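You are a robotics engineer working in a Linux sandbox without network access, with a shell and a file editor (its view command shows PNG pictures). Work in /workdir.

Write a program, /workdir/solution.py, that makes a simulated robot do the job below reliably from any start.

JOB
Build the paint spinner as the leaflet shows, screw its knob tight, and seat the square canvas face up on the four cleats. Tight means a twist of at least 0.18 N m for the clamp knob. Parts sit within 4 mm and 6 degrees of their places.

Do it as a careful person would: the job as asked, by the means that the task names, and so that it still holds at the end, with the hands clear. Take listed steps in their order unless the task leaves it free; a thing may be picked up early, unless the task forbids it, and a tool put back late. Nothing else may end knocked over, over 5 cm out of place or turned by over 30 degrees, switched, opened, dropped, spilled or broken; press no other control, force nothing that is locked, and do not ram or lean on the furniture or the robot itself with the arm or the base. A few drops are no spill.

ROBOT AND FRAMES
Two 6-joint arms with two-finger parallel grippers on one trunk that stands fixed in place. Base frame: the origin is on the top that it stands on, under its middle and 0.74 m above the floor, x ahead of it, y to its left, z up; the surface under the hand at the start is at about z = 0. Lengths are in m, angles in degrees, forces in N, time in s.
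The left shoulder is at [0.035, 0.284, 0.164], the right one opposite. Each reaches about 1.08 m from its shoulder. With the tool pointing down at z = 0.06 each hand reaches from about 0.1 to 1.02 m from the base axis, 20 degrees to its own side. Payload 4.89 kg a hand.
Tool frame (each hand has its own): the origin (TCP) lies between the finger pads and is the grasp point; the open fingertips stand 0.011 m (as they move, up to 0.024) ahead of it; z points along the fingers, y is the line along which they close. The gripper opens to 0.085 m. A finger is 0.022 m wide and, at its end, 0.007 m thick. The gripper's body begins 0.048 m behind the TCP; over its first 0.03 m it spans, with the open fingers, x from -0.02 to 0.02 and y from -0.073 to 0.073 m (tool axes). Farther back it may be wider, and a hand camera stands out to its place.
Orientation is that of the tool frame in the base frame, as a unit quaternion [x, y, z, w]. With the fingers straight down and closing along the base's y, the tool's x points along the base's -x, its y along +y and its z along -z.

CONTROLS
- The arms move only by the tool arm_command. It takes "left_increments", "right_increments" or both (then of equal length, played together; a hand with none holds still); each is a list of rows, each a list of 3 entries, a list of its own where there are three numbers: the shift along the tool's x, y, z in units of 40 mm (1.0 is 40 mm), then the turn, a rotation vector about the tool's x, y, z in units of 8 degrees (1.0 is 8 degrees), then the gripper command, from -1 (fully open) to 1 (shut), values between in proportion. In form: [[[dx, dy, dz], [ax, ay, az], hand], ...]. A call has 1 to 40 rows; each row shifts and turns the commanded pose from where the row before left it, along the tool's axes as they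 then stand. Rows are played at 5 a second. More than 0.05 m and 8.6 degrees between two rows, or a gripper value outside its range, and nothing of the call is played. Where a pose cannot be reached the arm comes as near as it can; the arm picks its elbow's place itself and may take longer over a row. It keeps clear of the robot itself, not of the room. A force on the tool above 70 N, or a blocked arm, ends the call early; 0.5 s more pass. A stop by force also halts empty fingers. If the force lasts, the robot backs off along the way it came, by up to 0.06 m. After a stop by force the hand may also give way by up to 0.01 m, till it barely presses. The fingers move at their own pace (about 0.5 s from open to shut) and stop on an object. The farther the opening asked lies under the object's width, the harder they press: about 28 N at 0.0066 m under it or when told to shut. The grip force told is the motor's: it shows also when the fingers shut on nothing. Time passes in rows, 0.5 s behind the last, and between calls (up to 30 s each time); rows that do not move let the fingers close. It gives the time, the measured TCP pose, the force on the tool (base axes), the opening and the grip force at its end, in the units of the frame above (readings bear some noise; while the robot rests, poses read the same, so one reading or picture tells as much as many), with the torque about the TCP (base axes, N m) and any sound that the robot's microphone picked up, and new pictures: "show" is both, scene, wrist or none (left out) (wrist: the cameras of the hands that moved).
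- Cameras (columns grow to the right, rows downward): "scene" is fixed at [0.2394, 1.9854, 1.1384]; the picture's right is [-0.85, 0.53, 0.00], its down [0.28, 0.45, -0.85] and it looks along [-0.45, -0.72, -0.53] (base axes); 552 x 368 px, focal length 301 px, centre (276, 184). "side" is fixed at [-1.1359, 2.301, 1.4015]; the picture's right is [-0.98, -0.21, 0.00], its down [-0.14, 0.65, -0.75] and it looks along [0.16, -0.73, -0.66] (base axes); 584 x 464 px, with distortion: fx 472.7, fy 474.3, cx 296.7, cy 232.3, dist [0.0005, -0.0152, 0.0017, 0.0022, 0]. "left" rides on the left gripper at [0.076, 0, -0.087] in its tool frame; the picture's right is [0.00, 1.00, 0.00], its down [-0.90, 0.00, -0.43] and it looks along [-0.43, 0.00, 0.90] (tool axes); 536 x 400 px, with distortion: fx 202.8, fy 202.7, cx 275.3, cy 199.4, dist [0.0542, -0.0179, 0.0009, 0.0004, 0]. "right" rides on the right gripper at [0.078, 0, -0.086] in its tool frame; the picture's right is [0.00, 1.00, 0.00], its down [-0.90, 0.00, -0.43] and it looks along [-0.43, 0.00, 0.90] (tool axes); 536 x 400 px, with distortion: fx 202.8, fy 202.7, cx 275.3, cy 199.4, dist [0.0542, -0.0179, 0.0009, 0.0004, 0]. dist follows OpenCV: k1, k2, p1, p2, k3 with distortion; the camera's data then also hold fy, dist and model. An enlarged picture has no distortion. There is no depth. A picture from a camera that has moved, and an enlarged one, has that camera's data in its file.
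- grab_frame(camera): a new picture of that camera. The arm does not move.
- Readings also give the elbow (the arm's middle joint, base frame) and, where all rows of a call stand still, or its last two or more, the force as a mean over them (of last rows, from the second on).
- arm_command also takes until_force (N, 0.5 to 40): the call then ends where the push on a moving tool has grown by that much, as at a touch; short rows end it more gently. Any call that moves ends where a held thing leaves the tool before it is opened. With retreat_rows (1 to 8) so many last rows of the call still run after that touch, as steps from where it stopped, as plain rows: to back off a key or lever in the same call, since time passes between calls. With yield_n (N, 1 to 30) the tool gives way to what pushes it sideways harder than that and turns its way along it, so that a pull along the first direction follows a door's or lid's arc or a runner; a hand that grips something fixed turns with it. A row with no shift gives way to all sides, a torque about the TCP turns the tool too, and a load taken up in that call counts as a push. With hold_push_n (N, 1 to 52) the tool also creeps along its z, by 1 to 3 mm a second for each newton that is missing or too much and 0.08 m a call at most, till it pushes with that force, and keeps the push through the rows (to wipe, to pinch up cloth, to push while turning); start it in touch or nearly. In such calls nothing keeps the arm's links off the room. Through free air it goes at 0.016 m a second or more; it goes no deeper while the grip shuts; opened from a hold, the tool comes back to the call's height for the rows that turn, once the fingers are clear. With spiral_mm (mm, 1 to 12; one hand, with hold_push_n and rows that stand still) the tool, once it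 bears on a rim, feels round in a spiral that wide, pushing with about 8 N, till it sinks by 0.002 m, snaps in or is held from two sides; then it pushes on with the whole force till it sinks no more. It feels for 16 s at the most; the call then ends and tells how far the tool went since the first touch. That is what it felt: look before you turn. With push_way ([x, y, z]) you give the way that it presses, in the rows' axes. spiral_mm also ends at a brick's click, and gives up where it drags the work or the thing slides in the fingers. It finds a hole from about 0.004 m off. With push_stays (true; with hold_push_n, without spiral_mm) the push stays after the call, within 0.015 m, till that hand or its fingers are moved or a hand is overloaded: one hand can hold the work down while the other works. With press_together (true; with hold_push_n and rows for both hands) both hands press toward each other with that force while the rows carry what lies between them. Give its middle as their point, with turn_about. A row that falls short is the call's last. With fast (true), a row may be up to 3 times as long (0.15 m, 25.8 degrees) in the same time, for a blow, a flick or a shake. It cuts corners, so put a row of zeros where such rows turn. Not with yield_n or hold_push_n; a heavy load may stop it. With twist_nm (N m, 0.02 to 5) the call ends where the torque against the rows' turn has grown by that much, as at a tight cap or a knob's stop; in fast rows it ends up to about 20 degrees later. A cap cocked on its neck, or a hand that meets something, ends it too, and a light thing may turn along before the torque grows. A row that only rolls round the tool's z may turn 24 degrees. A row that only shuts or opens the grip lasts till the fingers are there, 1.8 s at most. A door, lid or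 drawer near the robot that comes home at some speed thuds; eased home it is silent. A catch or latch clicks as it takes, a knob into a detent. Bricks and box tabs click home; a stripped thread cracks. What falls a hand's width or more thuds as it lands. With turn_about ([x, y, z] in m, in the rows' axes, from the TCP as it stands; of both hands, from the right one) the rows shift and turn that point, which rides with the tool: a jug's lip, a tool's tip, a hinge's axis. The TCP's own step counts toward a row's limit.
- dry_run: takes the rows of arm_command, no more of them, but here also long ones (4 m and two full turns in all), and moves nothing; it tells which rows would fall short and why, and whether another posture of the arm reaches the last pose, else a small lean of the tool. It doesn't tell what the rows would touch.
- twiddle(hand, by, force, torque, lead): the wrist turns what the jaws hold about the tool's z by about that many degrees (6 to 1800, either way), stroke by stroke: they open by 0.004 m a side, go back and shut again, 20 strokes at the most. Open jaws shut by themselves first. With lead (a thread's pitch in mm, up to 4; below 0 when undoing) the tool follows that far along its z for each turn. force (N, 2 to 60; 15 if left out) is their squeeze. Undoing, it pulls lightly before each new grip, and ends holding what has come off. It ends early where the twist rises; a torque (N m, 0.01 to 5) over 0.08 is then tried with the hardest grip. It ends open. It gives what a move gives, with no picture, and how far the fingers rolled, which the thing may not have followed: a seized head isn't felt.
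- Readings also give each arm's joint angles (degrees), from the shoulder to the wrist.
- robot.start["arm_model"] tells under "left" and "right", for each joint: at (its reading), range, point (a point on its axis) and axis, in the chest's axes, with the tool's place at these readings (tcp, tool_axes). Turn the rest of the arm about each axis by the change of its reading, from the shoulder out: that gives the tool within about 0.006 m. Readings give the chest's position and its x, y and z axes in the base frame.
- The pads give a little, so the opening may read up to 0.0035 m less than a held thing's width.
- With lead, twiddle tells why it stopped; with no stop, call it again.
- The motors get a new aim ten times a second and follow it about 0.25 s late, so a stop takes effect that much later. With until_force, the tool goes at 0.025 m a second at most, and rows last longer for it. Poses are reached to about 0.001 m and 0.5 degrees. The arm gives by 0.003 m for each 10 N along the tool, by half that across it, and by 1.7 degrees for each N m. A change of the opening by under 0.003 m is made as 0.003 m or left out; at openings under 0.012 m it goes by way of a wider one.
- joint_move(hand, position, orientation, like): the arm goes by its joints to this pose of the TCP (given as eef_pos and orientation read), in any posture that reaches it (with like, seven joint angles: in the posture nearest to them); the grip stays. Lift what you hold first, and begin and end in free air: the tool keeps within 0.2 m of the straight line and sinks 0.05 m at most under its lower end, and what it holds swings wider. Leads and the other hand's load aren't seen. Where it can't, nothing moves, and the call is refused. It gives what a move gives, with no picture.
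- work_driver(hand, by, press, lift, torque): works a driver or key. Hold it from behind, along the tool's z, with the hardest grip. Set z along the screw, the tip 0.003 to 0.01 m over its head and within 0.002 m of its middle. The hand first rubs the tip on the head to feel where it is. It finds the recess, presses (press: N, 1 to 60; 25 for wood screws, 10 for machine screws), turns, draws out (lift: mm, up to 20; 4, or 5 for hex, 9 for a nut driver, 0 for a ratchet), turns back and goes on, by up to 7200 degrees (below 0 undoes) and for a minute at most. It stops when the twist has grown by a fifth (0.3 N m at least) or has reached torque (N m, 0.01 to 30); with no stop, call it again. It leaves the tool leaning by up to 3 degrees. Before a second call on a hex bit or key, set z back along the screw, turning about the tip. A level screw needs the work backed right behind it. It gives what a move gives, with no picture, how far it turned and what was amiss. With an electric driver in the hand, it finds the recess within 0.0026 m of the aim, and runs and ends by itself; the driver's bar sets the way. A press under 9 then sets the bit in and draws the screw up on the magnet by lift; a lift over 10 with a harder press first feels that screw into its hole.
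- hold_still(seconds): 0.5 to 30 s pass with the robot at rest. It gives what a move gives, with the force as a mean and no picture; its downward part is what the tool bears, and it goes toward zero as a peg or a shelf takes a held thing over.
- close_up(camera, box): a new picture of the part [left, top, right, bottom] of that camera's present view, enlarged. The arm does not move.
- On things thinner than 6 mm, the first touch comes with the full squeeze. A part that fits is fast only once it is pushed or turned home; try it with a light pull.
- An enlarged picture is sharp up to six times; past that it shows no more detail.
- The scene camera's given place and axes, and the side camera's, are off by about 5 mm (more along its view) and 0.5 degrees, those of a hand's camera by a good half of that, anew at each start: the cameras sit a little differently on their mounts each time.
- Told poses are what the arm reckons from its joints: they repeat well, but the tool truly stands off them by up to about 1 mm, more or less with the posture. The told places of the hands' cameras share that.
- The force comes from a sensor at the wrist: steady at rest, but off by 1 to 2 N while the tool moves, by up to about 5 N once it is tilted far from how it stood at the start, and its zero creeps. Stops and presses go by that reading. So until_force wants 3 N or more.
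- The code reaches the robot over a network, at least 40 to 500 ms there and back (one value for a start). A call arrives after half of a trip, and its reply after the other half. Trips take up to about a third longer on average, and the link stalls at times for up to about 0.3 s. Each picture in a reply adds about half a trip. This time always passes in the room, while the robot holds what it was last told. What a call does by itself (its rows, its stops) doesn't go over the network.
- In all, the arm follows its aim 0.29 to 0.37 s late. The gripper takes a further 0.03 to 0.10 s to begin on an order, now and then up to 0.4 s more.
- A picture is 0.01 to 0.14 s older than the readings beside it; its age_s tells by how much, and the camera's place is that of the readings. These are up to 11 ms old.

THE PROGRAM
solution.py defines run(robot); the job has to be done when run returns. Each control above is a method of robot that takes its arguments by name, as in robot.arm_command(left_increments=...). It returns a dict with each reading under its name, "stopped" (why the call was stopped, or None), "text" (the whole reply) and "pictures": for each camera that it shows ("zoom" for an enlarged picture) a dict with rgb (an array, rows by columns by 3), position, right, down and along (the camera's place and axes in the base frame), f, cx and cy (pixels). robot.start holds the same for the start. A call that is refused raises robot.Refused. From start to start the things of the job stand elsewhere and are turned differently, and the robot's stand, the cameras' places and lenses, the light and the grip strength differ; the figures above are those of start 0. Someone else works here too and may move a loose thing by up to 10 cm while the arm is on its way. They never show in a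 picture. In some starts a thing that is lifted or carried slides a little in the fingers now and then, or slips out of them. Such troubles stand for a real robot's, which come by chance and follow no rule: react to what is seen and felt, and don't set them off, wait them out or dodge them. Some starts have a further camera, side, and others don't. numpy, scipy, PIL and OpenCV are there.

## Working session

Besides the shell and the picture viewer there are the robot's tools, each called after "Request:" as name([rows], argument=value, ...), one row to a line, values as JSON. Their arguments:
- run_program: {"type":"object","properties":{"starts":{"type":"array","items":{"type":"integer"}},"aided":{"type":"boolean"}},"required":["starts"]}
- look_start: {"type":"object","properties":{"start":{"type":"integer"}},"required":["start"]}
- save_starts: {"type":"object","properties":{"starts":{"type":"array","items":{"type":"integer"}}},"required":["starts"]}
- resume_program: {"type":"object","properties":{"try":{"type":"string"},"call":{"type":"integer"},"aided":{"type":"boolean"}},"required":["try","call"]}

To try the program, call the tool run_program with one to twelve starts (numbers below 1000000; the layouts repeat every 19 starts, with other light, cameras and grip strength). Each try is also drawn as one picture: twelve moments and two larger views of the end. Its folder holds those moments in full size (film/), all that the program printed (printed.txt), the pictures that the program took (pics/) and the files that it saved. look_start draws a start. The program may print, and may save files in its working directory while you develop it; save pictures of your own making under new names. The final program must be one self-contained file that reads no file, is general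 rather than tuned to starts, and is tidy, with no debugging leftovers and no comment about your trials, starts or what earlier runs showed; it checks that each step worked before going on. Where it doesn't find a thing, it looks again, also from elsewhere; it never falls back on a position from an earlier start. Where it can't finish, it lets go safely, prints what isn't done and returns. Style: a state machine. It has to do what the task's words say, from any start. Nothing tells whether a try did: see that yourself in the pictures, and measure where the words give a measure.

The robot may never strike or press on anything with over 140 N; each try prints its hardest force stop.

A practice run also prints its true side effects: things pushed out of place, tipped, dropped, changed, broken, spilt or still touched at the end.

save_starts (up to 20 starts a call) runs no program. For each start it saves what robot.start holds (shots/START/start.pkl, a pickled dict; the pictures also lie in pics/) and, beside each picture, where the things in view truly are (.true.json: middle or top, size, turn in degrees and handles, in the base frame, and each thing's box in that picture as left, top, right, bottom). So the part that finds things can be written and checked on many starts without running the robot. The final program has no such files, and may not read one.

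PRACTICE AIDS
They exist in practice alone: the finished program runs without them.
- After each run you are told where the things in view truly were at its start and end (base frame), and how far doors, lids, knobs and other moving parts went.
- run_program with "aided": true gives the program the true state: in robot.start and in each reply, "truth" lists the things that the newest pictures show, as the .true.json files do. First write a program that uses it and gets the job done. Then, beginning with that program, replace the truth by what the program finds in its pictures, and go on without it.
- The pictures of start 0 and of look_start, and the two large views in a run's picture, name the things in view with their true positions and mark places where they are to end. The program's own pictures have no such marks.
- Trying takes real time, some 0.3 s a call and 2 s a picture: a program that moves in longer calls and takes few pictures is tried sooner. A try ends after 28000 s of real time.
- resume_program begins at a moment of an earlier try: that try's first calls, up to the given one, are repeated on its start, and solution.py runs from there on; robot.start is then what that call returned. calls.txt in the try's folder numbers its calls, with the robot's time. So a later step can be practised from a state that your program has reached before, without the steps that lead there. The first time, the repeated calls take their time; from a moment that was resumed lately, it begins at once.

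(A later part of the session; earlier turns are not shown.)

```bash
cd /workdir && cat src/h_pilot.py src/e_fit.py
```

```text
# --------------------------------------------------------------------------------- moving and looking

class Pilot:
    """Brings the arms from place to place without touching anything."""

    def __init__(self, scene):
        self.scene = scene

    def choose_parks(self, arms):
        space = Space([self.scene.room, self.scene.mast, self.scene.leaflets])
        for arm in arms:
            self.scene.parks[arm] = [park for park in (Posture(arm, q) for q in PARKS)
                                     if park.is_clear(space) and space.gap(park.hand[:, :3], park.hand[:, 3]) > 0.02]

    def follow(self, routes):
        """Moves along the routes in turn; tells whether there were any."""
        def is_singular(step):
            return any(abs(posture.q[4]) < 10 for posture in step)

        for route in routes or ():
            for singular, steps in itertools.groupby(zip(route, route[1:]), is_singular):
                befores, afters = zip(*steps)
                self.pass_through(befores[:1] + (afters[-1:] if singular else afters), singular)
        return bool(routes)

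    def pass_through(self, postures, by_joints):
        """Where the robot balks, the arm backs off the way it came, and later routes keep away from there."""
        arm = postures[0].arm
        try:
            if by_joints:
                arm.swing_to(postures[-1].tool, postures[-1].q)
            else:
                arm.glide(*[posture.tool for posture in postures[1:]], step=0.045)
        except Balked:
            here = Posture(arm, arm.joints)
            passed = max(int(np.argmin([here.steps_to(posture) for posture in postures])) - 1, 0)
            self.scene.balks.append((postures[passed + 1], Posture.of(arm.other)))
            arm.glide(*[posture.tool for posture in postures[passed::-1][:3]])
            raise

    def routes(self, start, waiting, goal, then=(), make_room=True):
        """The route on which the other arm makes room and the route to the goal, or None."""
        router, other_router = Router(self.scene, goal.arm), Router(self.scene, goal.arm.other)
        parks = (park for park in [waiting] + self.scene.parks.get(goal.arm.other, []) * make_room
                 if all(router.has_room(posture, park) for posture in (goal, *then))
                 and (park is waiting or other_router.has_room(park, start)))
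        for park in itertools.islice(parks, 5):
            way = router.route(start, goal, park)
            aside = way and ([park] if park is waiting else other_router.route(waiting, park, start))
            if aside:
                return [aside, way]
        return None

    def go(self, goal, then=(), make_room=True):
        """Moves an arm to a posture, with room for those in `then`; tells whether there was a way."""
        return self.follow(self.routes(Posture.of(goal.arm), Posture.of(goal.arm.other), goal, then, make_room))

    def routes_for_both(self, *goals):
        """The routes on which both arms get to their postures, in whichever order there is a way, or None."""
        for earlier, later in itertools.permutations(goals):
            routes = self.routes(Posture.of(earlier.arm), Posture.of(later.arm), earlier)
            more = routes and self.routes(routes[0][-1], earlier, later, make_room=False)
            if more:
                return routes + more
        return None

    def park(self, arm):
        return any(self.go(park, make_room=False) for park in self.scene.parks.get(arm, []))

    def make_way(self, arm, spheres, margin=0.0):
        """Takes this arm and its load away from these spheres; tells whether they are clear of them."""
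        def gap(posture):
            return sphere_gap(np.vstack([posture.spheres, router.load_spheres(posture)]), spheres) - margin

        router, here, other = Router(self.scene, arm), Posture.of(arm), Posture.of(arm.other)
        if gap(here) > 0:
            return True
        nearby = [here.shifted(0.2 * heading(azimuth) + 0.03 * UP) for azimuth in range(0, 360, 30) if arm.load]
        places = [place for place in nearby if place and min(router.slacks(place, other)) > 0]
        places += sorted(self.scene.parks[arm], key=gap, reverse=True)[:6]
        return any(self.go(place, make_room=False) for place in places if gap(place) > 0)

    def take_post(self, post):
        """Goes to where an empty hand has a free view of the spinner; tells whether it got there."""
        return not post.arm.load and self.go(post) and self.make_way(post.arm.other, post.sight(self.scene.top, 0.08))

    def travel(self, goal, *then):
        if not (self.go(goal, then) or self.park(goal.arm) and self.go(goal, then)):
            raise Trouble(f"there is no free way for the {goal.arm.name} arm")

    def visit(self, arm, tool):
        """Goes to a place to look from, if there is room for it."""
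        posture = Router(self.scene, arm).viewpoint(tool)
        return bool(posture) and self.go(posture)


LOOKOUTS = ((0.47, 0.33, -12), (0.34, 0.33, -30), (0.27, 0.08, -25), (0.45, 0.08, -12))     # x, y, pitch
FURTHER_LOOKOUTS = ((0.52, 0.2, 5), (0.5, 0.5, 0), (0.36, 0.52, -15), (0.25, 0.2, -15), (0.52, -0.03, 5))
SPINDLE_VIEWS = ((0, (70, 0, 200)), (-100, (50, 70, 170)), (-100, (10, 0, 120)),    # yaw, the tip in the tool frame
                 (0, (20, 0, 60)), (100, (10, 0, 120)), (100, (50, -70, 170)))
CLEAT_PATCH = np.array([(9, y, z) for y in (-4, 0, 4) for z in (13.5, 15.5, 17.5)]) * MM      # low on its body


def is_borne_out(shape, value, least):
    """Whether a fit is good enough; less is asked of the hub, as the spacing of its lugs may differ."""
    return value > least * (0.78 if shape is HUB else 1)


class Lookout:
    """Keeps the scene up to date with the hand cameras."""

    def __init__(self, rig, scene, pilot):
        self.arms, self.scene, self.pilot = rig.arms, scene, pilot

    @staticmethod
    def overhead(arm):
        return pose((0.42, 0.38 * arm.model.side, 0.36), tool_down())

    def sweep(self, lookouts, height=0.34):
        """Wide views of the table from these places, and from their mirror images."""
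        views = []
        for arm in self.arms:
            if not arm.load:
                arm.jaws(FULL_OPENING)
            for x, y, pitch in lookouts:
                if self.pilot.visit(arm, pose((x, y * arm.model.side, height), tool_down(0, pitch))):
                    views.append(arm.camera.look_wide())
            self.pilot.visit(arm, self.overhead(arm))
        return views

    def calibrate(self, arm):
        """Finds how the camera truly sits, by looking at the spindle's tip from several sides."""
        foot, camera, seen = self.scene.foot, arm.camera, []
        tip = apply(foot.pose, SPINDLE_TIP.middle)
        for yaw, offset in SPINDLE_VIEWS:
            rotation = tool_down(yaw - 45 * arm.model.side)
            if self.pilot.visit(arm, pose(tip - rotation @ offset * MM, rotation)):
                view = camera.look_at(tip, 0.015)
                guess = search(view, SPINDLE_TIP, search(view, FOOT, [foot.pose], 0.018), 0.004)[0]
                fit = Fit([view], SPINDLE_TIP, guess, (0.003, 0.003, 0.003, 0, 0, 0))
                if fit.share > 0.25:
                    seen.append((view, view.project(apply(fit.pose, SPINDLE_TIP.middle))))
        height = apply(self.scene.resting(FOOT, np.eye(3), foot.middle), SPINDLE_TIP.middle)[2]

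        def misses(x):
            camera.correction = pose(x[3:6], turn(x[6:]))
            errors = [(view.project(x[:3]) - pixel) * view.pixel_size(x[:3]) / (0.12 * MM) for view, pixel in seen]
            return np.r_[np.ravel(errors), x[3:6] / (3 * MM), x[6:] / 0.25, (x[2] - height) / (0.3 * MM)]

        best = least_squares(misses, np.r_[tip, np.zeros(6)], x_scale=[MM] * 6 + [0.1] * 3).x
        if np.abs(misses(best)).max() > 6 or len(seen) < 4:
            camera.correction, foot.pose = np.eye(4), None
            raise Trouble(f"the {arm.name} camera's views of the spindle disagree")
        self.scene.place_spinner(pose(best[:3] - SPINDLE_TIP.middle))

    def inspect(self, arm, part):
        """Takes a close look at a loose part; where it is not found there, a wide one from higher up."""
        scene, before = self.scene, part.pose
        if part.is_perched or part.shape is CANVAS and angle_between(before[:3, 1], UP) > 2.5:
            return self.inspect_stray(part, [arm])
        view = arm.camera.look_at(part.corners, 0.012)
        value, place = scene.examine(view, part.shape, part.middle, yaw_of(before), 0.01, scene.known(part))
        if is_borne_out(part.shape, value, 0.5 if tilt_of(before) < 45 else LIKELY):
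            part.pose = most_like(part.shape, place, before)
            return True
        self.pilot.visit(arm, shifted(arm.aim, 0.18 * UP))
        scene.find([arm.camera.look_wide()], [part])
        return False

    def inspect_stray(self, part, arms):
        """Measures with these hands' cameras how a fallen or perched part lies; tells whether it showed."""
        views = [arm.camera.look_at(part.corners, 0.012) for arm in arms]
        screens = self.scene.known(part) + [view.fingers for view in views]
        fit = Fit(views, part.shape, part.pose, (0.003, 0.003, 0.002, 2, 2, 2), screens, reach=4 * MM)
        place = right_way_round(views, CANVAS, fit.pose, screens) if part.shape is CANVAS else fit.pose
        part.pose = place if fit.share > 0.45 else None
        return part.pose is not None

    def inspect_standing_canvas(self):
        """Looks at the canvas from the side, as from above its face can't be told from its back."""
        canvas = self.scene.canvas
        for post in Planner(self.scene, None).viewpoints(canvas.middle, OVERLOOKS):
            if abs(unit(post.eye - canvas.middle) @ canvas.pose[:3, 2]) > 0.5 and self.pilot.go(post):
                self.inspect_stray(canvas, [post.arm])
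                return

    @staticmethod
    def gauge(arm, watcher):
        """Measures how the held part lies between the fingers, with the camera of the watching hand."""
        part, tool, own = arm.load, arm.tool, watcher is arm
        near = part.corners.clip(tool[:3, 3] - 0.09, tool[:3, 3] + 0.09) if own else part.corners
        screens = [fingers_at(tool, arm.width), Thing(WRIST, tool)] * (not own)
        pads = tool @ pose((0, 0, 0.015))
        slid = [pads @ pose(slide * MM * UP, turn((0, angle, 0))) @ inverse(pads) @ part.pose
                for slide in (0, 7, 14, 21) for angle in range(-32, 33, 4)]
        best = view = None
        for margin, reach, guesses in ((0.006, 0, [part.pose]), (0, 0.008, [part.pose]), (0.025, 0.02, slid)):
            view = watcher.camera.look_at(near, margin + 0.009 * (not own)) if margin else view
            for guess in search(view, part.shape, guesses, reach, screens, keep=3, level=not own) if reach else guesses:
                fit = Fit([view], part.shape, guess, (0.002, 0.001, 0.002, 1, 3, 1), screens, axes=tool[:3, :3])
                best = fit if best is None or fit.share > best.share + 0.05 else best
            if reach and best.share > 0.55:
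                break
        if not is_borne_out(part.shape, best.share, 0.35):
            raise Trouble(f"the {part.name} does not lie in the fingers as it should")
        part.pose = best.pose if own else right_way_round([view], part.shape, best.pose, screens)
        arm.grip = inverse(tool) @ part.pose

    def peek(self, arm, group, radius):
        """A view of the spinner's middle, from a little aside if the hand or its load would hide the group."""
        def shown(tool):
            eye = apply(tool, arm.camera.mount[:3, 3])
            outline = group.outline(apply(inverse(spinner), eye))[0]
            outline = apply(spinner, outline[np.hypot(*outline.T[:2]) < radius + MM])
            screens = fingers_at(tool, arm.width), Thing(arm.load.shape, tool @ arm.grip)
            return 1 - np.any([screen.hides(outline, eye) for screen in screens], axis=0).mean()

        spinner, here = self.scene.spinner, arm.aim
        ring = apply(spinner, [radius * heading(azimuth) + (group.middle[2] + z) * UP
                               for azimuth in range(0, 360, 45) for z in (-0.005, 0.025)])
        if arm.load and shown(here) < 0.33:
            asides = [shifted(here, 0.07 * heading(azimuth)) for azimuth in range(0, 360, 45)]
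            if any(self.pilot.visit(arm, aside) for aside in sorted(asides, key=shown)[:3:-1]):
                view = arm.camera.look_at(ring, 0.003)
                arm.glide(here)
                return view
        return arm.camera.look_at(ring, 0.003)

    def locate(self, arm, *screens):
        """Measures where the spinner stands and how it is turned; it is trouble if it has moved far."""
        scene = self.scene
        parts = [part for part in scene.seats if part not in (scene.foot, scene.bearing)] or list(scene.seats)
        group = Group([Thing(part.shape, scene.seats[part]) for part in parts])
        view = self.peek(arm, group, 0.12 if scene.covered else 0.03 if arm.load and scene.lower not in parts else 0.08)
        screens = scene.known(arm.load, *parts) + view.load + list(screens)

        def fit_within(reach, yaws):
            guesses = [scene.spinner @ upright((0, 0, 0), yaw) for yaw in (yaws if scene.hub in parts else [0])]
            guess = search(view, group, guesses, reach, screens)[0]
            return Fit([view], group, guess, (0.003, 0.003, 0, 0, 0, 3 * (scene.hub in parts)), screens)

        near = far = fit_within(0.006, range(-6, 7, 2))
        if near.share < 0.45:
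            far = fit_within(0.03, range(0, 360, 3))
        scene.lost = max(near.share, far.share) < 0.3
        if scene.lost:
            raise Trouble("the spinner is not where it was")
        if far.share > near.share + 0.1:
            scene.place_spinner(far.pose)
            arm.rig.bumped = True
            raise Trouble("the spinner has moved or turned")
        scene.place_spinner(near.pose)

    def overlook(self, posts):
        """Gives the arm that has taken the first of these posts that can be taken."""
        for post in posts:
            if self.pilot.take_post(post):
                return post.arm
        raise Trouble("no hand finds a place from which to overlook the spinner")

    def missing_cleats(self):
        """The cleats that were built in but do not show in low views under the canvas."""
        scene, missing = self.scene, []
        unseen = [cleat for cleat in scene.cleats if cleat in scene.seats]
        for post in Planner(scene, None).viewpoints(scene.top, UNDERLOOKS):
            patches = {cleat: apply(upright(cleat.pose[:3, 3], azimuth_of(post.eye - cleat.middle)), CLEAT_PATCH)
                       for cleat in unseen}
            shown = [cleat for cleat in unseen if not any(thing.hides(patches[cleat], post.eye, 1.5 * MM).any()
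                                                          for thing in scene.known(cleat) + [scene.mast])]
            if shown and self.pilot.take_post(post):
                for cleat in shown:
                    view = post.arm.camera.look_at(patches[cleat], 0.03)
                    unseen.remove(cleat)
                    if sample(view.mask("red"), view.project(patches[cleat])[None]).mean() < 0.3:
                        missing.append(cleat)
        return missing

    def find_hole(self, arm, goal):
        """The goal of a cleat, moved to just where its hole shows; the hand steps aside if the cleat hides it."""
        place, here, screens = upright(np.r_[goal[:2, 3], self.scene.lower.pose[2, 3]]), arm.aim, [arm.load]
        for aside in (0, 0.025, -0.025):
            if not aside or self.pilot.visit(arm, shifted(here, aside * heading(azimuth_of(here[:3, 0])))):
                view = arm.camera.look_at(apply(place, HOLE.middle), 0.012)
                guess = search(view, HOLE, [place], 0.004, screens)[0]
                fit = Fit([view], HOLE, guess, (0.002, 0.002, 0, 0, 0, 0), screens)
                if fit.share > 0.4:
                    return shifted(goal, fit.pose[:3, 3] - place[:3, 3])
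        return goal

    def is_seated(self, arm, part, seat):
        """Whether the part shows down on its seat; its pose becomes the one at which it shows, or None."""
        shape, screens = part.shape, self.scene.known(part)
        guess = place = self.scene.spinner @ seat
        view = arm.camera.look_at(apply(place, shape.corners.clip(-0.08, 0.08)), 0.012)
        play = 0.002 if shape is CANVAS else 0.0005
        if shape is CANVAS:
            guess = search(view, shape, [place @ upright((0, 0, 0), yaw) for yaw in range(-45, 45)], 0.02, screens)[0]
        guesses = [shifted(guess, rise * MM * UP) for rise in (0, *range(-9 if shape is KNOB else 3, 30, 3))]
        guesses.append(search(view, shape, [guess], 0.004, screens)[0])
        fits = [Fit([view], shape, guess, (play, play, 0.002, 1, 1, 2), screens) for guess in guesses]
        fit = max(fits, key=lambda fit: fit.share + 0.08 * (fit is fits[0]) - 0.08 * (fit is fits[-1]))
        if shape is BEARING:        # the bare foot's collar has much the same edges
            shown = merit(view, shape, fit) > 0.65
        else:
            shown = is_borne_out(shape, fit.share, 0.45)
        part.pose = fit.pose if shown and shape is not CANVAS else None
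        miss = apply(fit.pose, shape.middle) - apply(place, shape.middle)
        return shown and norm(miss[:2]) < 0.005 and miss[2] < 0.0045 and tilt_of(fit.pose) < 5


# ---------------------------------------------------------------------------- fitting shapes to views

def sample(image, pixels):
    grid = np.ascontiguousarray(pixels, np.float32)
    return cv2.remap(image, grid, None, cv2.INTER_LINEAR, borderMode=cv2.BORDER_CONSTANT)


def showing(view, shape, place, screens=()):
    """The edge points of a shape that show in a view, their pixels, and the edges' normals there."""
    points, tangents = shape.outline(apply(inverse(place), view.eye))
    points, tangents = apply(place, points), tangents @ place[:3, :3].T
    pixels = view.project(points)
    keep = view.inside(pixels)
    for screen in (view.fingers, *screens):
        keep[keep] = ~screen.hides(points[keep], view.eye)
    along = unit(view.project(points[keep] + 1e-4 * tangents[keep]) - pixels[keep])
    return points[keep], pixels[keep], along[:, ::-1] * (1, -1)


def nearest_edges(view, pixels, normals, reach):
    """How far along each normal the likeliest edge lies, in pixels, and how sure it is (0 to 1)."""
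    blur = max(1.0, reach / 5)
    offsets = np.linspace(-reach - 1, reach + 1, 2 * int(reach / blur * 1.3 + 2) + 1)
    across, down = (sample(slope, pixels[:, None] + offsets[:, None] * normals[:, None]) for slope in view.slopes(blur))
    nx, ny = normals[:, :1, None], normals[:, 1:, None]
    step, skew = np.linalg.norm(across * nx + down * ny, axis=2), np.linalg.norm(down * nx - across * ny, axis=2)
    before, here, after = step[:, :-2], step[:, 1:-1], step[:, 2:]
    strength = np.maximum(here - 1.5 * skew[:, 1:-1] - 0.6, 0) * (here > before) * (here >= after)
    sureness = strength / (strength + 1.5)
    best = np.arange(len(pixels)), np.argmax(sureness * np.exp(-(offsets[1:-1] / reach) ** 2), axis=1)
    between = (after - before)[best] / np.maximum(2 * (2 * here - before - after)[best], 1e-6)
    return offsets[1:-1][best[1]] + np.clip(between, -0.5, 0.5) * (offsets[1] - offsets[0]), sureness[best]


def edge_planes(view, shape, place, screens, reach):
    """Edge points, the planes through the eye in which they are seen to lie, and the sureness."""
    points, pixels, normals = showing(view, shape, place, screens)
    if len(points) < 4:
        return np.empty((0, 3)), np.empty((0, 4)), np.empty(0)
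    offsets, sureness = nearest_edges(view, pixels, normals, max(2.5, reach / view.pixel_size(points.mean(0))))
    level = ((pixels - view.centre) * normals).sum(1) + offsets
    planes = unit(np.c_[normals, -level / view.focal]) @ view.pose[:3, :3].T
    return points, np.c_[planes, -planes @ view.eye], sureness


class Fit:
    """Where a shape fits the edges in some views, and the `share` of its edges that lie on theirs.

    `leeway` tells how far it may plausibly be from the guess: three shifts and three turns, along
    and about the columns of `axes`.
    """

    def __init__(self, views, shape, guess, leeway, screens=(), reach=1.5 * MM, axes=np.eye(3)):
        self.pose = guess
        pivot = apply(guess, shape.middle)
        scale = np.kron(np.eye(2), axes) * np.r_[leeway[:3], np.radians(leeway[3:])]
        finest = max(0.45 * MM, 2 * min(view.pixel_size(pivot) for view in views))
        change = np.zeros(6)
        for span in (*np.geomspace(max(reach, finest), finest, 4 + int(reach / (1.5 * MM))), finest):
            found = [edge_planes(view, shape, self.pose, screens, span) for view in views]
            points, planes, sureness = (np.concatenate(column) for column in zip(*found))
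            points = apply(inverse(self.pose), points)
            for _ in range(4):
                placed = apply(self.pose, points)
                misses = (placed * planes[:, :3]).sum(1) + planes[:, 3]
                weights = sureness / (1 + (3 * misses / span) ** 2) * 400 / finest ** 2 / max(len(points), 100)
                slopes = np.c_[planes[:, :3], np.cross(placed - apply(self.pose, shape.middle), planes[:, :3])] @ scale
                gradient = slopes.T @ (weights * misses) + change
                change -= np.linalg.solve(slopes.T * weights @ slopes + np.eye(6), gradient)
                shift, spin = np.split(scale @ change, 2)
                self.pose = pose(pivot + shift, turn(np.degrees(spin))) @ shifted(guess, -pivot)
        self.count = len(points)
        self.share = float(np.sum(np.minimum(3 * sureness, 1) * np.exp(-(misses / finest) ** 2)) / max(len(points), 30))


def search(view, shape, guesses, reach, screens=(), keep=1, level=True):
    """Shifts each guess by up to `reach` to where its edges run like the picture's; gives the best."""
    middle = apply(guesses[0], shape.middle)
    cell = max(1.0, max(0.6 * MM, reach / 25) / view.pixel_size(middle))
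    steps = int(np.ceil(reach / view.pixel_size(middle) / cell))
    runs = cv2.resize(edge_directions(*view.slopes(0.6 * cell)), None, None, 1 / cell, 1 / cell, cv2.INTER_AREA)
    runs = np.pad(runs.transpose(2, 0, 1), ((0, 0), (steps, steps + 2), (steps, steps + 2)))
    windows = np.lib.stride_tricks.sliding_window_view(runs, (2 * steps + 1,) * 2, axis=(1, 2))
    results = []
    for guess in guesses:
        _, pixels, normals = showing(view, shape, guess, screens)
        column, row = ((pixels + 0.5) / cell).astype(int).T
        nx, ny = np.float32(normals.T)
        score = np.tensordot(np.array([nx ** 2 - ny ** 2, 2 * nx * ny]), windows[:, row, column]) / max(len(nx), 30)
        offset = (np.array(np.unravel_index(score.argmax(), score.shape))[::-1] - steps) * cell
        middle = apply(guess, shape.middle)
        if level:
            shift = view.on_level(view.project(middle) + offset, middle[2]) - middle
        else:
            shift = view.pose[:3, :2] @ offset * view.pixel_size(middle)
        results.append((score.max(), shifted(guess, shift)))
    return [place for _, place in sorted(results, key=lambda result: -result[0])[:keep]]


def silhouette(view, thing):
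    mask = np.zeros(view.rgb.shape[:2], np.uint8)
    for solid in thing.shape.solids:
        pixels = np.clip(view.project(apply(thing.pose, solid.corners)), -5000, 5000)
        cv2.fillConvexPoly(mask, cv2.convexHull(np.int32(pixels.round())), 1)
    return mask


def merit(view, shape, fit, screens=()):
    """How well a fit is borne out (0 to 1): by its edges, its colour, and how much of it shows."""
    area = silhouette(view, Thing(shape, fit.pose))
    for screen in (view.fingers, *screens):
        area[silhouette(view, screen) > 0] = 0
    coloured = (area & view.mask(shape.colour)).sum() / max(area.sum(), 1)
    shown = fit.count / max(len(shape.outline(apply(inverse(fit.pose), view.eye))[0]), 1)
    return fit.share * min(1.0, coloured / 0.55) * min(1.0, shown / 0.6)
```

```bash
cd /workdir && cat src/d_shapes.py
```

```text
# ------------------------------------------------------------------------------------------ shapes

class Solid:
    """A convex body, given by its corners."""

    def __init__(self, corners):
        hull = ConvexHull(corners)
        self.corners, self.triangles = hull.points[hull.vertices], hull.points[hull.simplices]
        self.planes = hull.equations[np.unique(hull.equations.round(4), axis=0, return_index=True)[1]]
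        self.middle = (self.corners.min(0) + self.corners.max(0)) / 2
        self.radius = np.linalg.norm(self.corners - self.middle, axis=1).max()

    def distance(self, points):
        """A lower bound of each point's distance; it is negative inside."""
        return (points @ self.planes[:, :3].T + self.planes[:, 3]).max(1)

    def hides(self, points, eye, grown):
        """Which points the body, grown all round by so much, hides from the eye."""
        here = points @ self.planes[:, :3].T + self.planes[:, 3] - grown
        slope = self.planes[:, :3] @ eye + self.planes[:, 3] - grown - here
        crossing = -here / np.where(np.abs(slope) < 1e-12, 1e-12, slope)
        enters = np.where(slope <= -1e-12, crossing, 0).max(1, initial=0)
        return enters < np.where(slope > -1e-12, crossing, 1).min(1, initial=1)

    def edges(self):
        touches = np.abs(self.corners @ self.planes[:, :3].T + self.planes[:, 3]) < 1e-6
        return [(self.corners[a], self.corners[b]) for a, b in itertools.combinations(range(len(touches)), 2)
                if (touches[a] & touches[b]).sum() >= 2]

    def skin(self, spacing):
        """Points all over the surface."""
        points = [self.corners]
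        for a, b, c in self.triangles:
            n = int(np.ceil(max(norm(b - a), norm(c - a), norm(c - b)) / spacing * 1.3))
            i, j = np.nonzero(np.add.outer(np.arange(n + 1), np.arange(n + 1)) <= n)
            points.append(a + np.outer(i / n, b - a) + np.outer(j / n, c - a))
        points = np.vstack(points)
        return points[np.unique(np.round(points / (0.7 * spacing)), axis=0, return_index=True)[1]]


def block(xs, ys, zs):
    """A box between the given bounds, in millimetres like the solids below."""
    return Solid(np.array(list(itertools.product(xs, ys, zs))) * MM)


def prism(outline, ends, axis=2):
    return Solid(np.array([np.insert(np.array(corner, float), axis, end) for corner in outline for end in ends]) * MM)


def lathe(profile, at=(0, 0), sides=24):
    """A turned body; the profile lists (radius, height)."""
    rim = np.array([heading(a) for a in np.arange(sides) * 360 / sides])
    return Solid(np.vstack([rim * r + (*at, z) for r, z in profile]) * MM)


class Shape:
    """A rigid thing as convex solids, with the edges that show in pictures.

    `turned` are profiles about its z axis, `blocks` solids with sharp edges, `bulk` solids whose
    edges do not show; `rings` (x, radius, z) and `lines` are further edges, all in millimetres.
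    Of a `rounded` shape only the silhouette shows.
    """

    def __init__(self, name, colour=None, turned=(), blocks=(), bulk=(), rings=(), lines=(), symmetry=0,
                 rounded=False):
        self.name, self.colour, self.symmetry, self.rounded = name, colour, symmetry, rounded
        self.solids = [lathe(profile) for profile in turned] + list(blocks) + list(bulk)
        self.corners = np.vstack([solid.corners for solid in self.solids])
        self.middle = (self.corners.min(0) + self.corners.max(0)) / 2
        self.height = self.corners[:, 2].max()
        self.radius = np.linalg.norm(self.corners - self.middle, axis=1).max()
        spacing = np.clip(self.radius / 14, 1.5 * MM, 4 * MM)
        points, tangents, flanks = [np.empty((0, 3))], [np.empty((0, 3))], [np.empty((0, 3))]
        for x, r, z in np.array(list(rings) + [(0, *p) for profile in turned for p in profile]).reshape(-1, 3) * MM:
            count = max(16, int(2 * np.pi * r / spacing))
            rim = np.array([heading(a) for a in np.arange(count) * 360 / count])
            points.append(rim * r + (x, 0, z))
            tangents.append(np.cross(UP, rim))
        for a, b in [edge for solid in blocks for edge in solid.edges()] + list(np.array(lines) * MM):
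            points.append(self._spread(a, b, spacing))
            tangents.append(np.tile(unit(b - a), (len(points[-1]), 1)))
        for profile in turned:
            for a, b in zip(np.array(profile[:-1]) * MM, np.array(profile[1:]) * MM):
                along = self._spread(a, b, spacing)
                flanks.append(np.c_[along, np.full(len(along), (b[0] - a[0]) / (b[1] - a[1]))])
        self.points, self.tangents, self.flanks = np.vstack(points), np.vstack(tangents), np.vstack(flanks)

    @staticmethod
    def _spread(a, b, spacing):
        count = int(round(norm(b - a) / spacing))
        return a + np.outer((np.arange(count) + 0.5) / max(count, 1), b - a)

    def skin(self):
        return np.vstack([solid.skin(0.012 if self.radius > 0.06 else 0.008) for solid in self.solids])

    def outline(self, eye):
        """The points of its edges that show from this eye, and the edges' directions, in its frame."""
        r, z, slope = self.flanks.T
        cosine = (r + slope * (eye[2] - z)) / max(norm(eye[:2]), 1e-6)
        r, z, slope, cosine = (np.tile(v[np.abs(cosine) < 0.95], 2) for v in (r, z, slope, cosine))
        angle = np.arctan2(eye[1], eye[0]) + np.arccos(cosine) * np.repeat((-1, 1), len(r) // 2)
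        rim = np.c_[np.cos(angle), np.sin(angle), 0 * angle]
        points = np.vstack([self.points, rim * r[:, None] + np.outer(z, UP)])
        tangents = np.vstack([self.tangents, unit(rim * slope[:, None] + UP)])
        shows = ~self.hides(points + 4 * MM * self.rounded * unit(points - eye), eye, -0.06 * MM)
        return points[shows], tangents[shows]

    def hides(self, points, eye, grown):
        hidden, rays = np.zeros(len(points), bool), unit(points - eye)
        for solid in self.solids:
            to = solid.middle - eye
            near = ~hidden & (to @ to - (rays @ to) ** 2 < (solid.radius + 2 * abs(grown)) ** 2)
            if near.any():
                hidden[near] = solid.hides(points[near], eye, grown)
        return hidden

    def distance(self, points):
        return np.min([solid.distance(points) for solid in self.solids], axis=0)


ARM_HOLES = (48, 69, 90, 111)       # mm from the middle of an arm; the cleats go into the second
HOLE_RINGS = ((5.6, 12), (4.25, 10.7), (4.25, 0))
THREAD_PITCH = 1.25                 # mm


def arm_shape(name, colour, notch_up):
    low, high = (0, 6) if notch_up else (6, 12)
    face = 12 if notch_up else 0
    sides = [((-122, 12 - face), (122, 12 - face)), ((-11.5, 6), (11.5, 6))]
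    sides += [((s * x, z), (s * x2, z2)) for s in (-1, 1)
              for x, z, x2, z2 in ((11.5, face, 122, face), (122, 0, 122, 12), (11.5, 6, 11.5, face))]
    lines = [((x, y, z), (x2, y, z2)) for y in (-11, 11) for (x, z), (x2, z2) in sides]
    lines += [((s * x, -11, z), (s * x, 11, z)) for s in (-1, 1) for x, z in ((122, 0), (122, 12), (11.5, face))]
    return Shape(name, colour, symmetry=180, lines=lines,
                 bulk=[block((-122, -11.5), (-11, 11), (0, 12)), block((11.5, 122), (-11, 11), (0, 12)),
                       block((-12, 12), (-11, 11), (low, high))],
                 rings=[(s * x, r, z) for s in (-1, 1) for x in ARM_HOLES for r, z in HOLE_RINGS]
                 + [(0, 4.4, high), (0, 5.7, low)])


FOOT = Shape("foot", "blue", turned=[[(67.5, 0), (67.5, 7), (30, 19)], [(17, 19), (17, 24)],
                                     [(6, 24), (6, 54.5), (4.5, 56)]])
SPINDLE_TIP = Shape("spindle", turned=[[(6, 54.5), (4.5, 56)]])
BEARING = Shape("bearing", "grey", turned=[[(15.9, 0), (15.9, 10)]],
                rings=[(0, 7.2, 0), (0, 15.9, 3.4), (0, 15.9, 6.6), (0, 7.2, 10)])
LUG = np.array([(x, y, z) for near, z in ((11.5, 32), (11.5, 39.7), (13.3, 42.5))
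                for x, y in ((near, near), (near, 26.1), (26.1, near))]) * MM
HUB = Shape("hub", "teal", symmetry=90, rings=[(0, 7.5, 0)],
            turned=[[(14.8, 0), (14.8, 25.5)], [(29, 25.5), (29, 32)], [(4, 32), (4, 58.5), (3.1, 59.5)]],
            blocks=[Solid(LUG * (a, b, 1)) for a in (-1, 1) for b in (-1, 1)])
LOWER_ARM = arm_shape("lower arm", "white", notch_up=True)
UPPER_ARM = arm_shape("upper arm", "yellow", notch_up=False)
HOLE = Shape("hole", bulk=[block((-6, 6), (-6, 6), (10, 10.6))], rings=[(0, r, z) for r, z in HOLE_RINGS[:2]])
WASHER = Shape("washer", "brass", turned=[[(15, 0), (15.5, 0.5), (15.5, 3.5), (15, 4)]],
               rings=[(0, 5.5, 0), (0, 5.5, 4)])
KNOB = Shape("knob", "black", turned=[[(9, 0), (9, 4.6)], [(17.6, 4.6), (17.3, 16)]], rings=[(0, 5.2, 0), (0, 4.3, 16)])
CLEAT = Shape("cleat", "red", turned=[[(2.6, 0), (3.95, 1.4), (3.95, 10.9)], [(9.35, 10.9), (9.35, 34.4)],
                                      [(13.6, 34.4), (13.4, 37.6)], [(5, 37.6), (5, 45.1), (2, 48)]])
CANVAS = Shape("canvas", "white", symmetry=90, rounded=True, blocks=[block((-75.3, 75.3), (-75.3, 75.3), (0, 17))],
               lines=4 * [((x, y, 0), (x, y, 17)) for x in (-75.3, 75.3) for y in (-75.3, 75.3)])   # to weigh more
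BACKS = {CANVAS: Shape("inner rim of the frame", blocks=[block((-58.5, 58.5), (-58.5, 58.5), (0, 0.2))]),
         KNOB: Shape("boss", turned=[[(9, 0), (9, 4.6)]])}

BOARD_SIZE = np.array([330, 820, 9]) * MM
WASHER_STAND = np.array([-110, -180, 17]) * MM
RACK = pose(np.array([93.5, -250, 85]) * MM, turn((0, 0, -90)) @ turn((90, 0, 0)))   # the canvas in the board's rack
BUSHES = Shape("bushes", bulk=[lathe([(12.5, 9), (12.5, 21)], (-30, y), 8) for y in (-170, -225, -280, -335)])
PEGS = Shape("pegs and rack", bulk=BUSHES.solids + [block((x, x + 8), (-300, -200), (9, 34)) for x in (67.5, 94.5)]
             + [lathe([(6, 9), (6, 34)], (-100, 290), 8), lathe([(11, 9), (11, 17), (3, 28)], (-110, -180), 8)])
BOARD = Shape("board", blocks=[block((-165, 165), (-410, 410), (0, 9))], bulk=PEGS.solids)
LEAFLETS = Shape("leaflets", bulk=[prism([(x, 0), (x + 142, 268), (385, 268), (385, 0)], ends, axis=1)
                                   for x, ends in ((177, (-275, 260)), (171, (260, 760)))])
ROOM = Shape("room", bulk=[block((-450, 400), (-800, 900), (-500, 0)), block((375, 900), (-1500, 1500), (0, 1500)),
                           block((-1200, 900), (-1300, -745), (0, 1500))])
MAST = Shape("camera mast", bulk=[lathe([(48, 0), (48, 45), (35, 95)], sides=12),
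                                  block((-75, 88), (-32, 32), (90, 135)),
                                  prism([(-22, 100), (28, 100), (-90, 950), (-150, 950)], (-24, 24), axis=1)])


@functools.cache
def finger_shape(opening):
    """The fingers and the palm in the tool frame, opened to so many whole millimetres."""
    half, tip = opening / 2, fingertip_reach(opening * MM) / MM
    knuckle = np.interp(opening, (0, 45, 85), (62, 68, 69)), np.interp(opening, (0, 45, 85), (-69, -80, -93))
    pad = [(half, tip), (half + 7.5, tip), (half + 7.5, tip - 38), (half, tip - 38)]
    joint = [(half + y, tip - z) for y, z in ((2, 20), (9, 20), (31, 46), (31, 56), (2, 52))]
    link = [(half + 2, tip - 39), (half + 13, tip - 39), (half + 14, tip - 48), (19, -82), (6, -76)]
    lever = [(half + 19, tip - 50), (half + 31, tip - 50), knuckle, (30, -92), (30, -76)]
    fingers = [prism([(side * y, z) for y, z in outline], (-x, x), axis=0)
               for side in (-1, 1) for outline, x in ((pad, 11), (joint, 13.5), (link, 19.5), (lever, 14))]
    return Shape("fingers", bulk=fingers + [block((-35, 35), (-39, 39), (-105, -68))])


WRIST = Shape("wrist and camera", bulk=[
    lathe([(40, -160), (40, -95)], sides=12), block((-57, -36), (-18, 18), (-124, -75)),
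    prism([(62, -92), (88, -78), (102, -104), (38, -134), (38, -116)], (-15, 15), axis=1)])


class Thing:
    """A shape at a pose; the pose is None while it is not known."""

    def __init__(self, shape, place=None):
        self.shape, self.name, self.pose = shape, shape.name, place

    @property
    def middle(self):
        return apply(self.pose, self.shape.middle)

    @property
    def corners(self):
        return apply(self.pose, self.shape.corners)

    @property
    def is_perched(self):
        """Whether it lies up on something."""
        return self.corners[:, 2].min() > 0.03

    def hides(self, points, eye, grown=0.7 * MM):
        back = inverse(self.pose)
        return self.shape.hides(apply(back, points), apply(back, eye), grown)

    def distance(self, points):
        return self.shape.distance(apply(inverse(self.pose), points))


class Group:
    """Things that keep their places to each other, to be fitted as one shape."""

    def __init__(self, things):
        self.things, self.middle = things, things[0].middle

    def outline(self, eye):
        pieces = []
        for thing in self.things:
            points, tangents = thing.shape.outline(apply(inverse(thing.pose), eye))
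            piece = np.c_[apply(thing.pose, points), tangents @ thing.pose[:3, :3].T]
            for other in self.things:
                if other is not thing:
                    piece = piece[~other.hides(piece[:, :3], eye, -0.06 * MM)]
            pieces.append(piece)
        return np.hsplit(np.vstack(pieces), 2)


def turned_over(shape, place):
    """The pose in which the shape's body takes up the same room, the other way round."""
    return place @ pose((shape.height + BACKS[KNOB].height * (shape is KNOB)) * UP, turn((0, 180, 0)))


def most_like(shape, place, model):
    """Of the poses in which a shape looks just as at `place`, the one turned most like `model`."""
    if shape in (BEARING, WASHER) and angle_between(place[:3, 2], model[:3, 2]) > 135:
        place = turned_over(shape, place)
    relative = place[:3, :3].T @ model[:3, :3]
    spin = np.degrees(np.arctan2(relative[1, 0] - relative[0, 1], relative[0, 0] + relative[1, 1]))
    return place @ upright((0, 0, 0), spin - wrap(spin, shape.symmetry) if shape.symmetry else spin)


def fingers_at(tool, opening):
    return Thing(finger_shape(int(np.clip(round(opening / MM), 0, 85))), tool)
```

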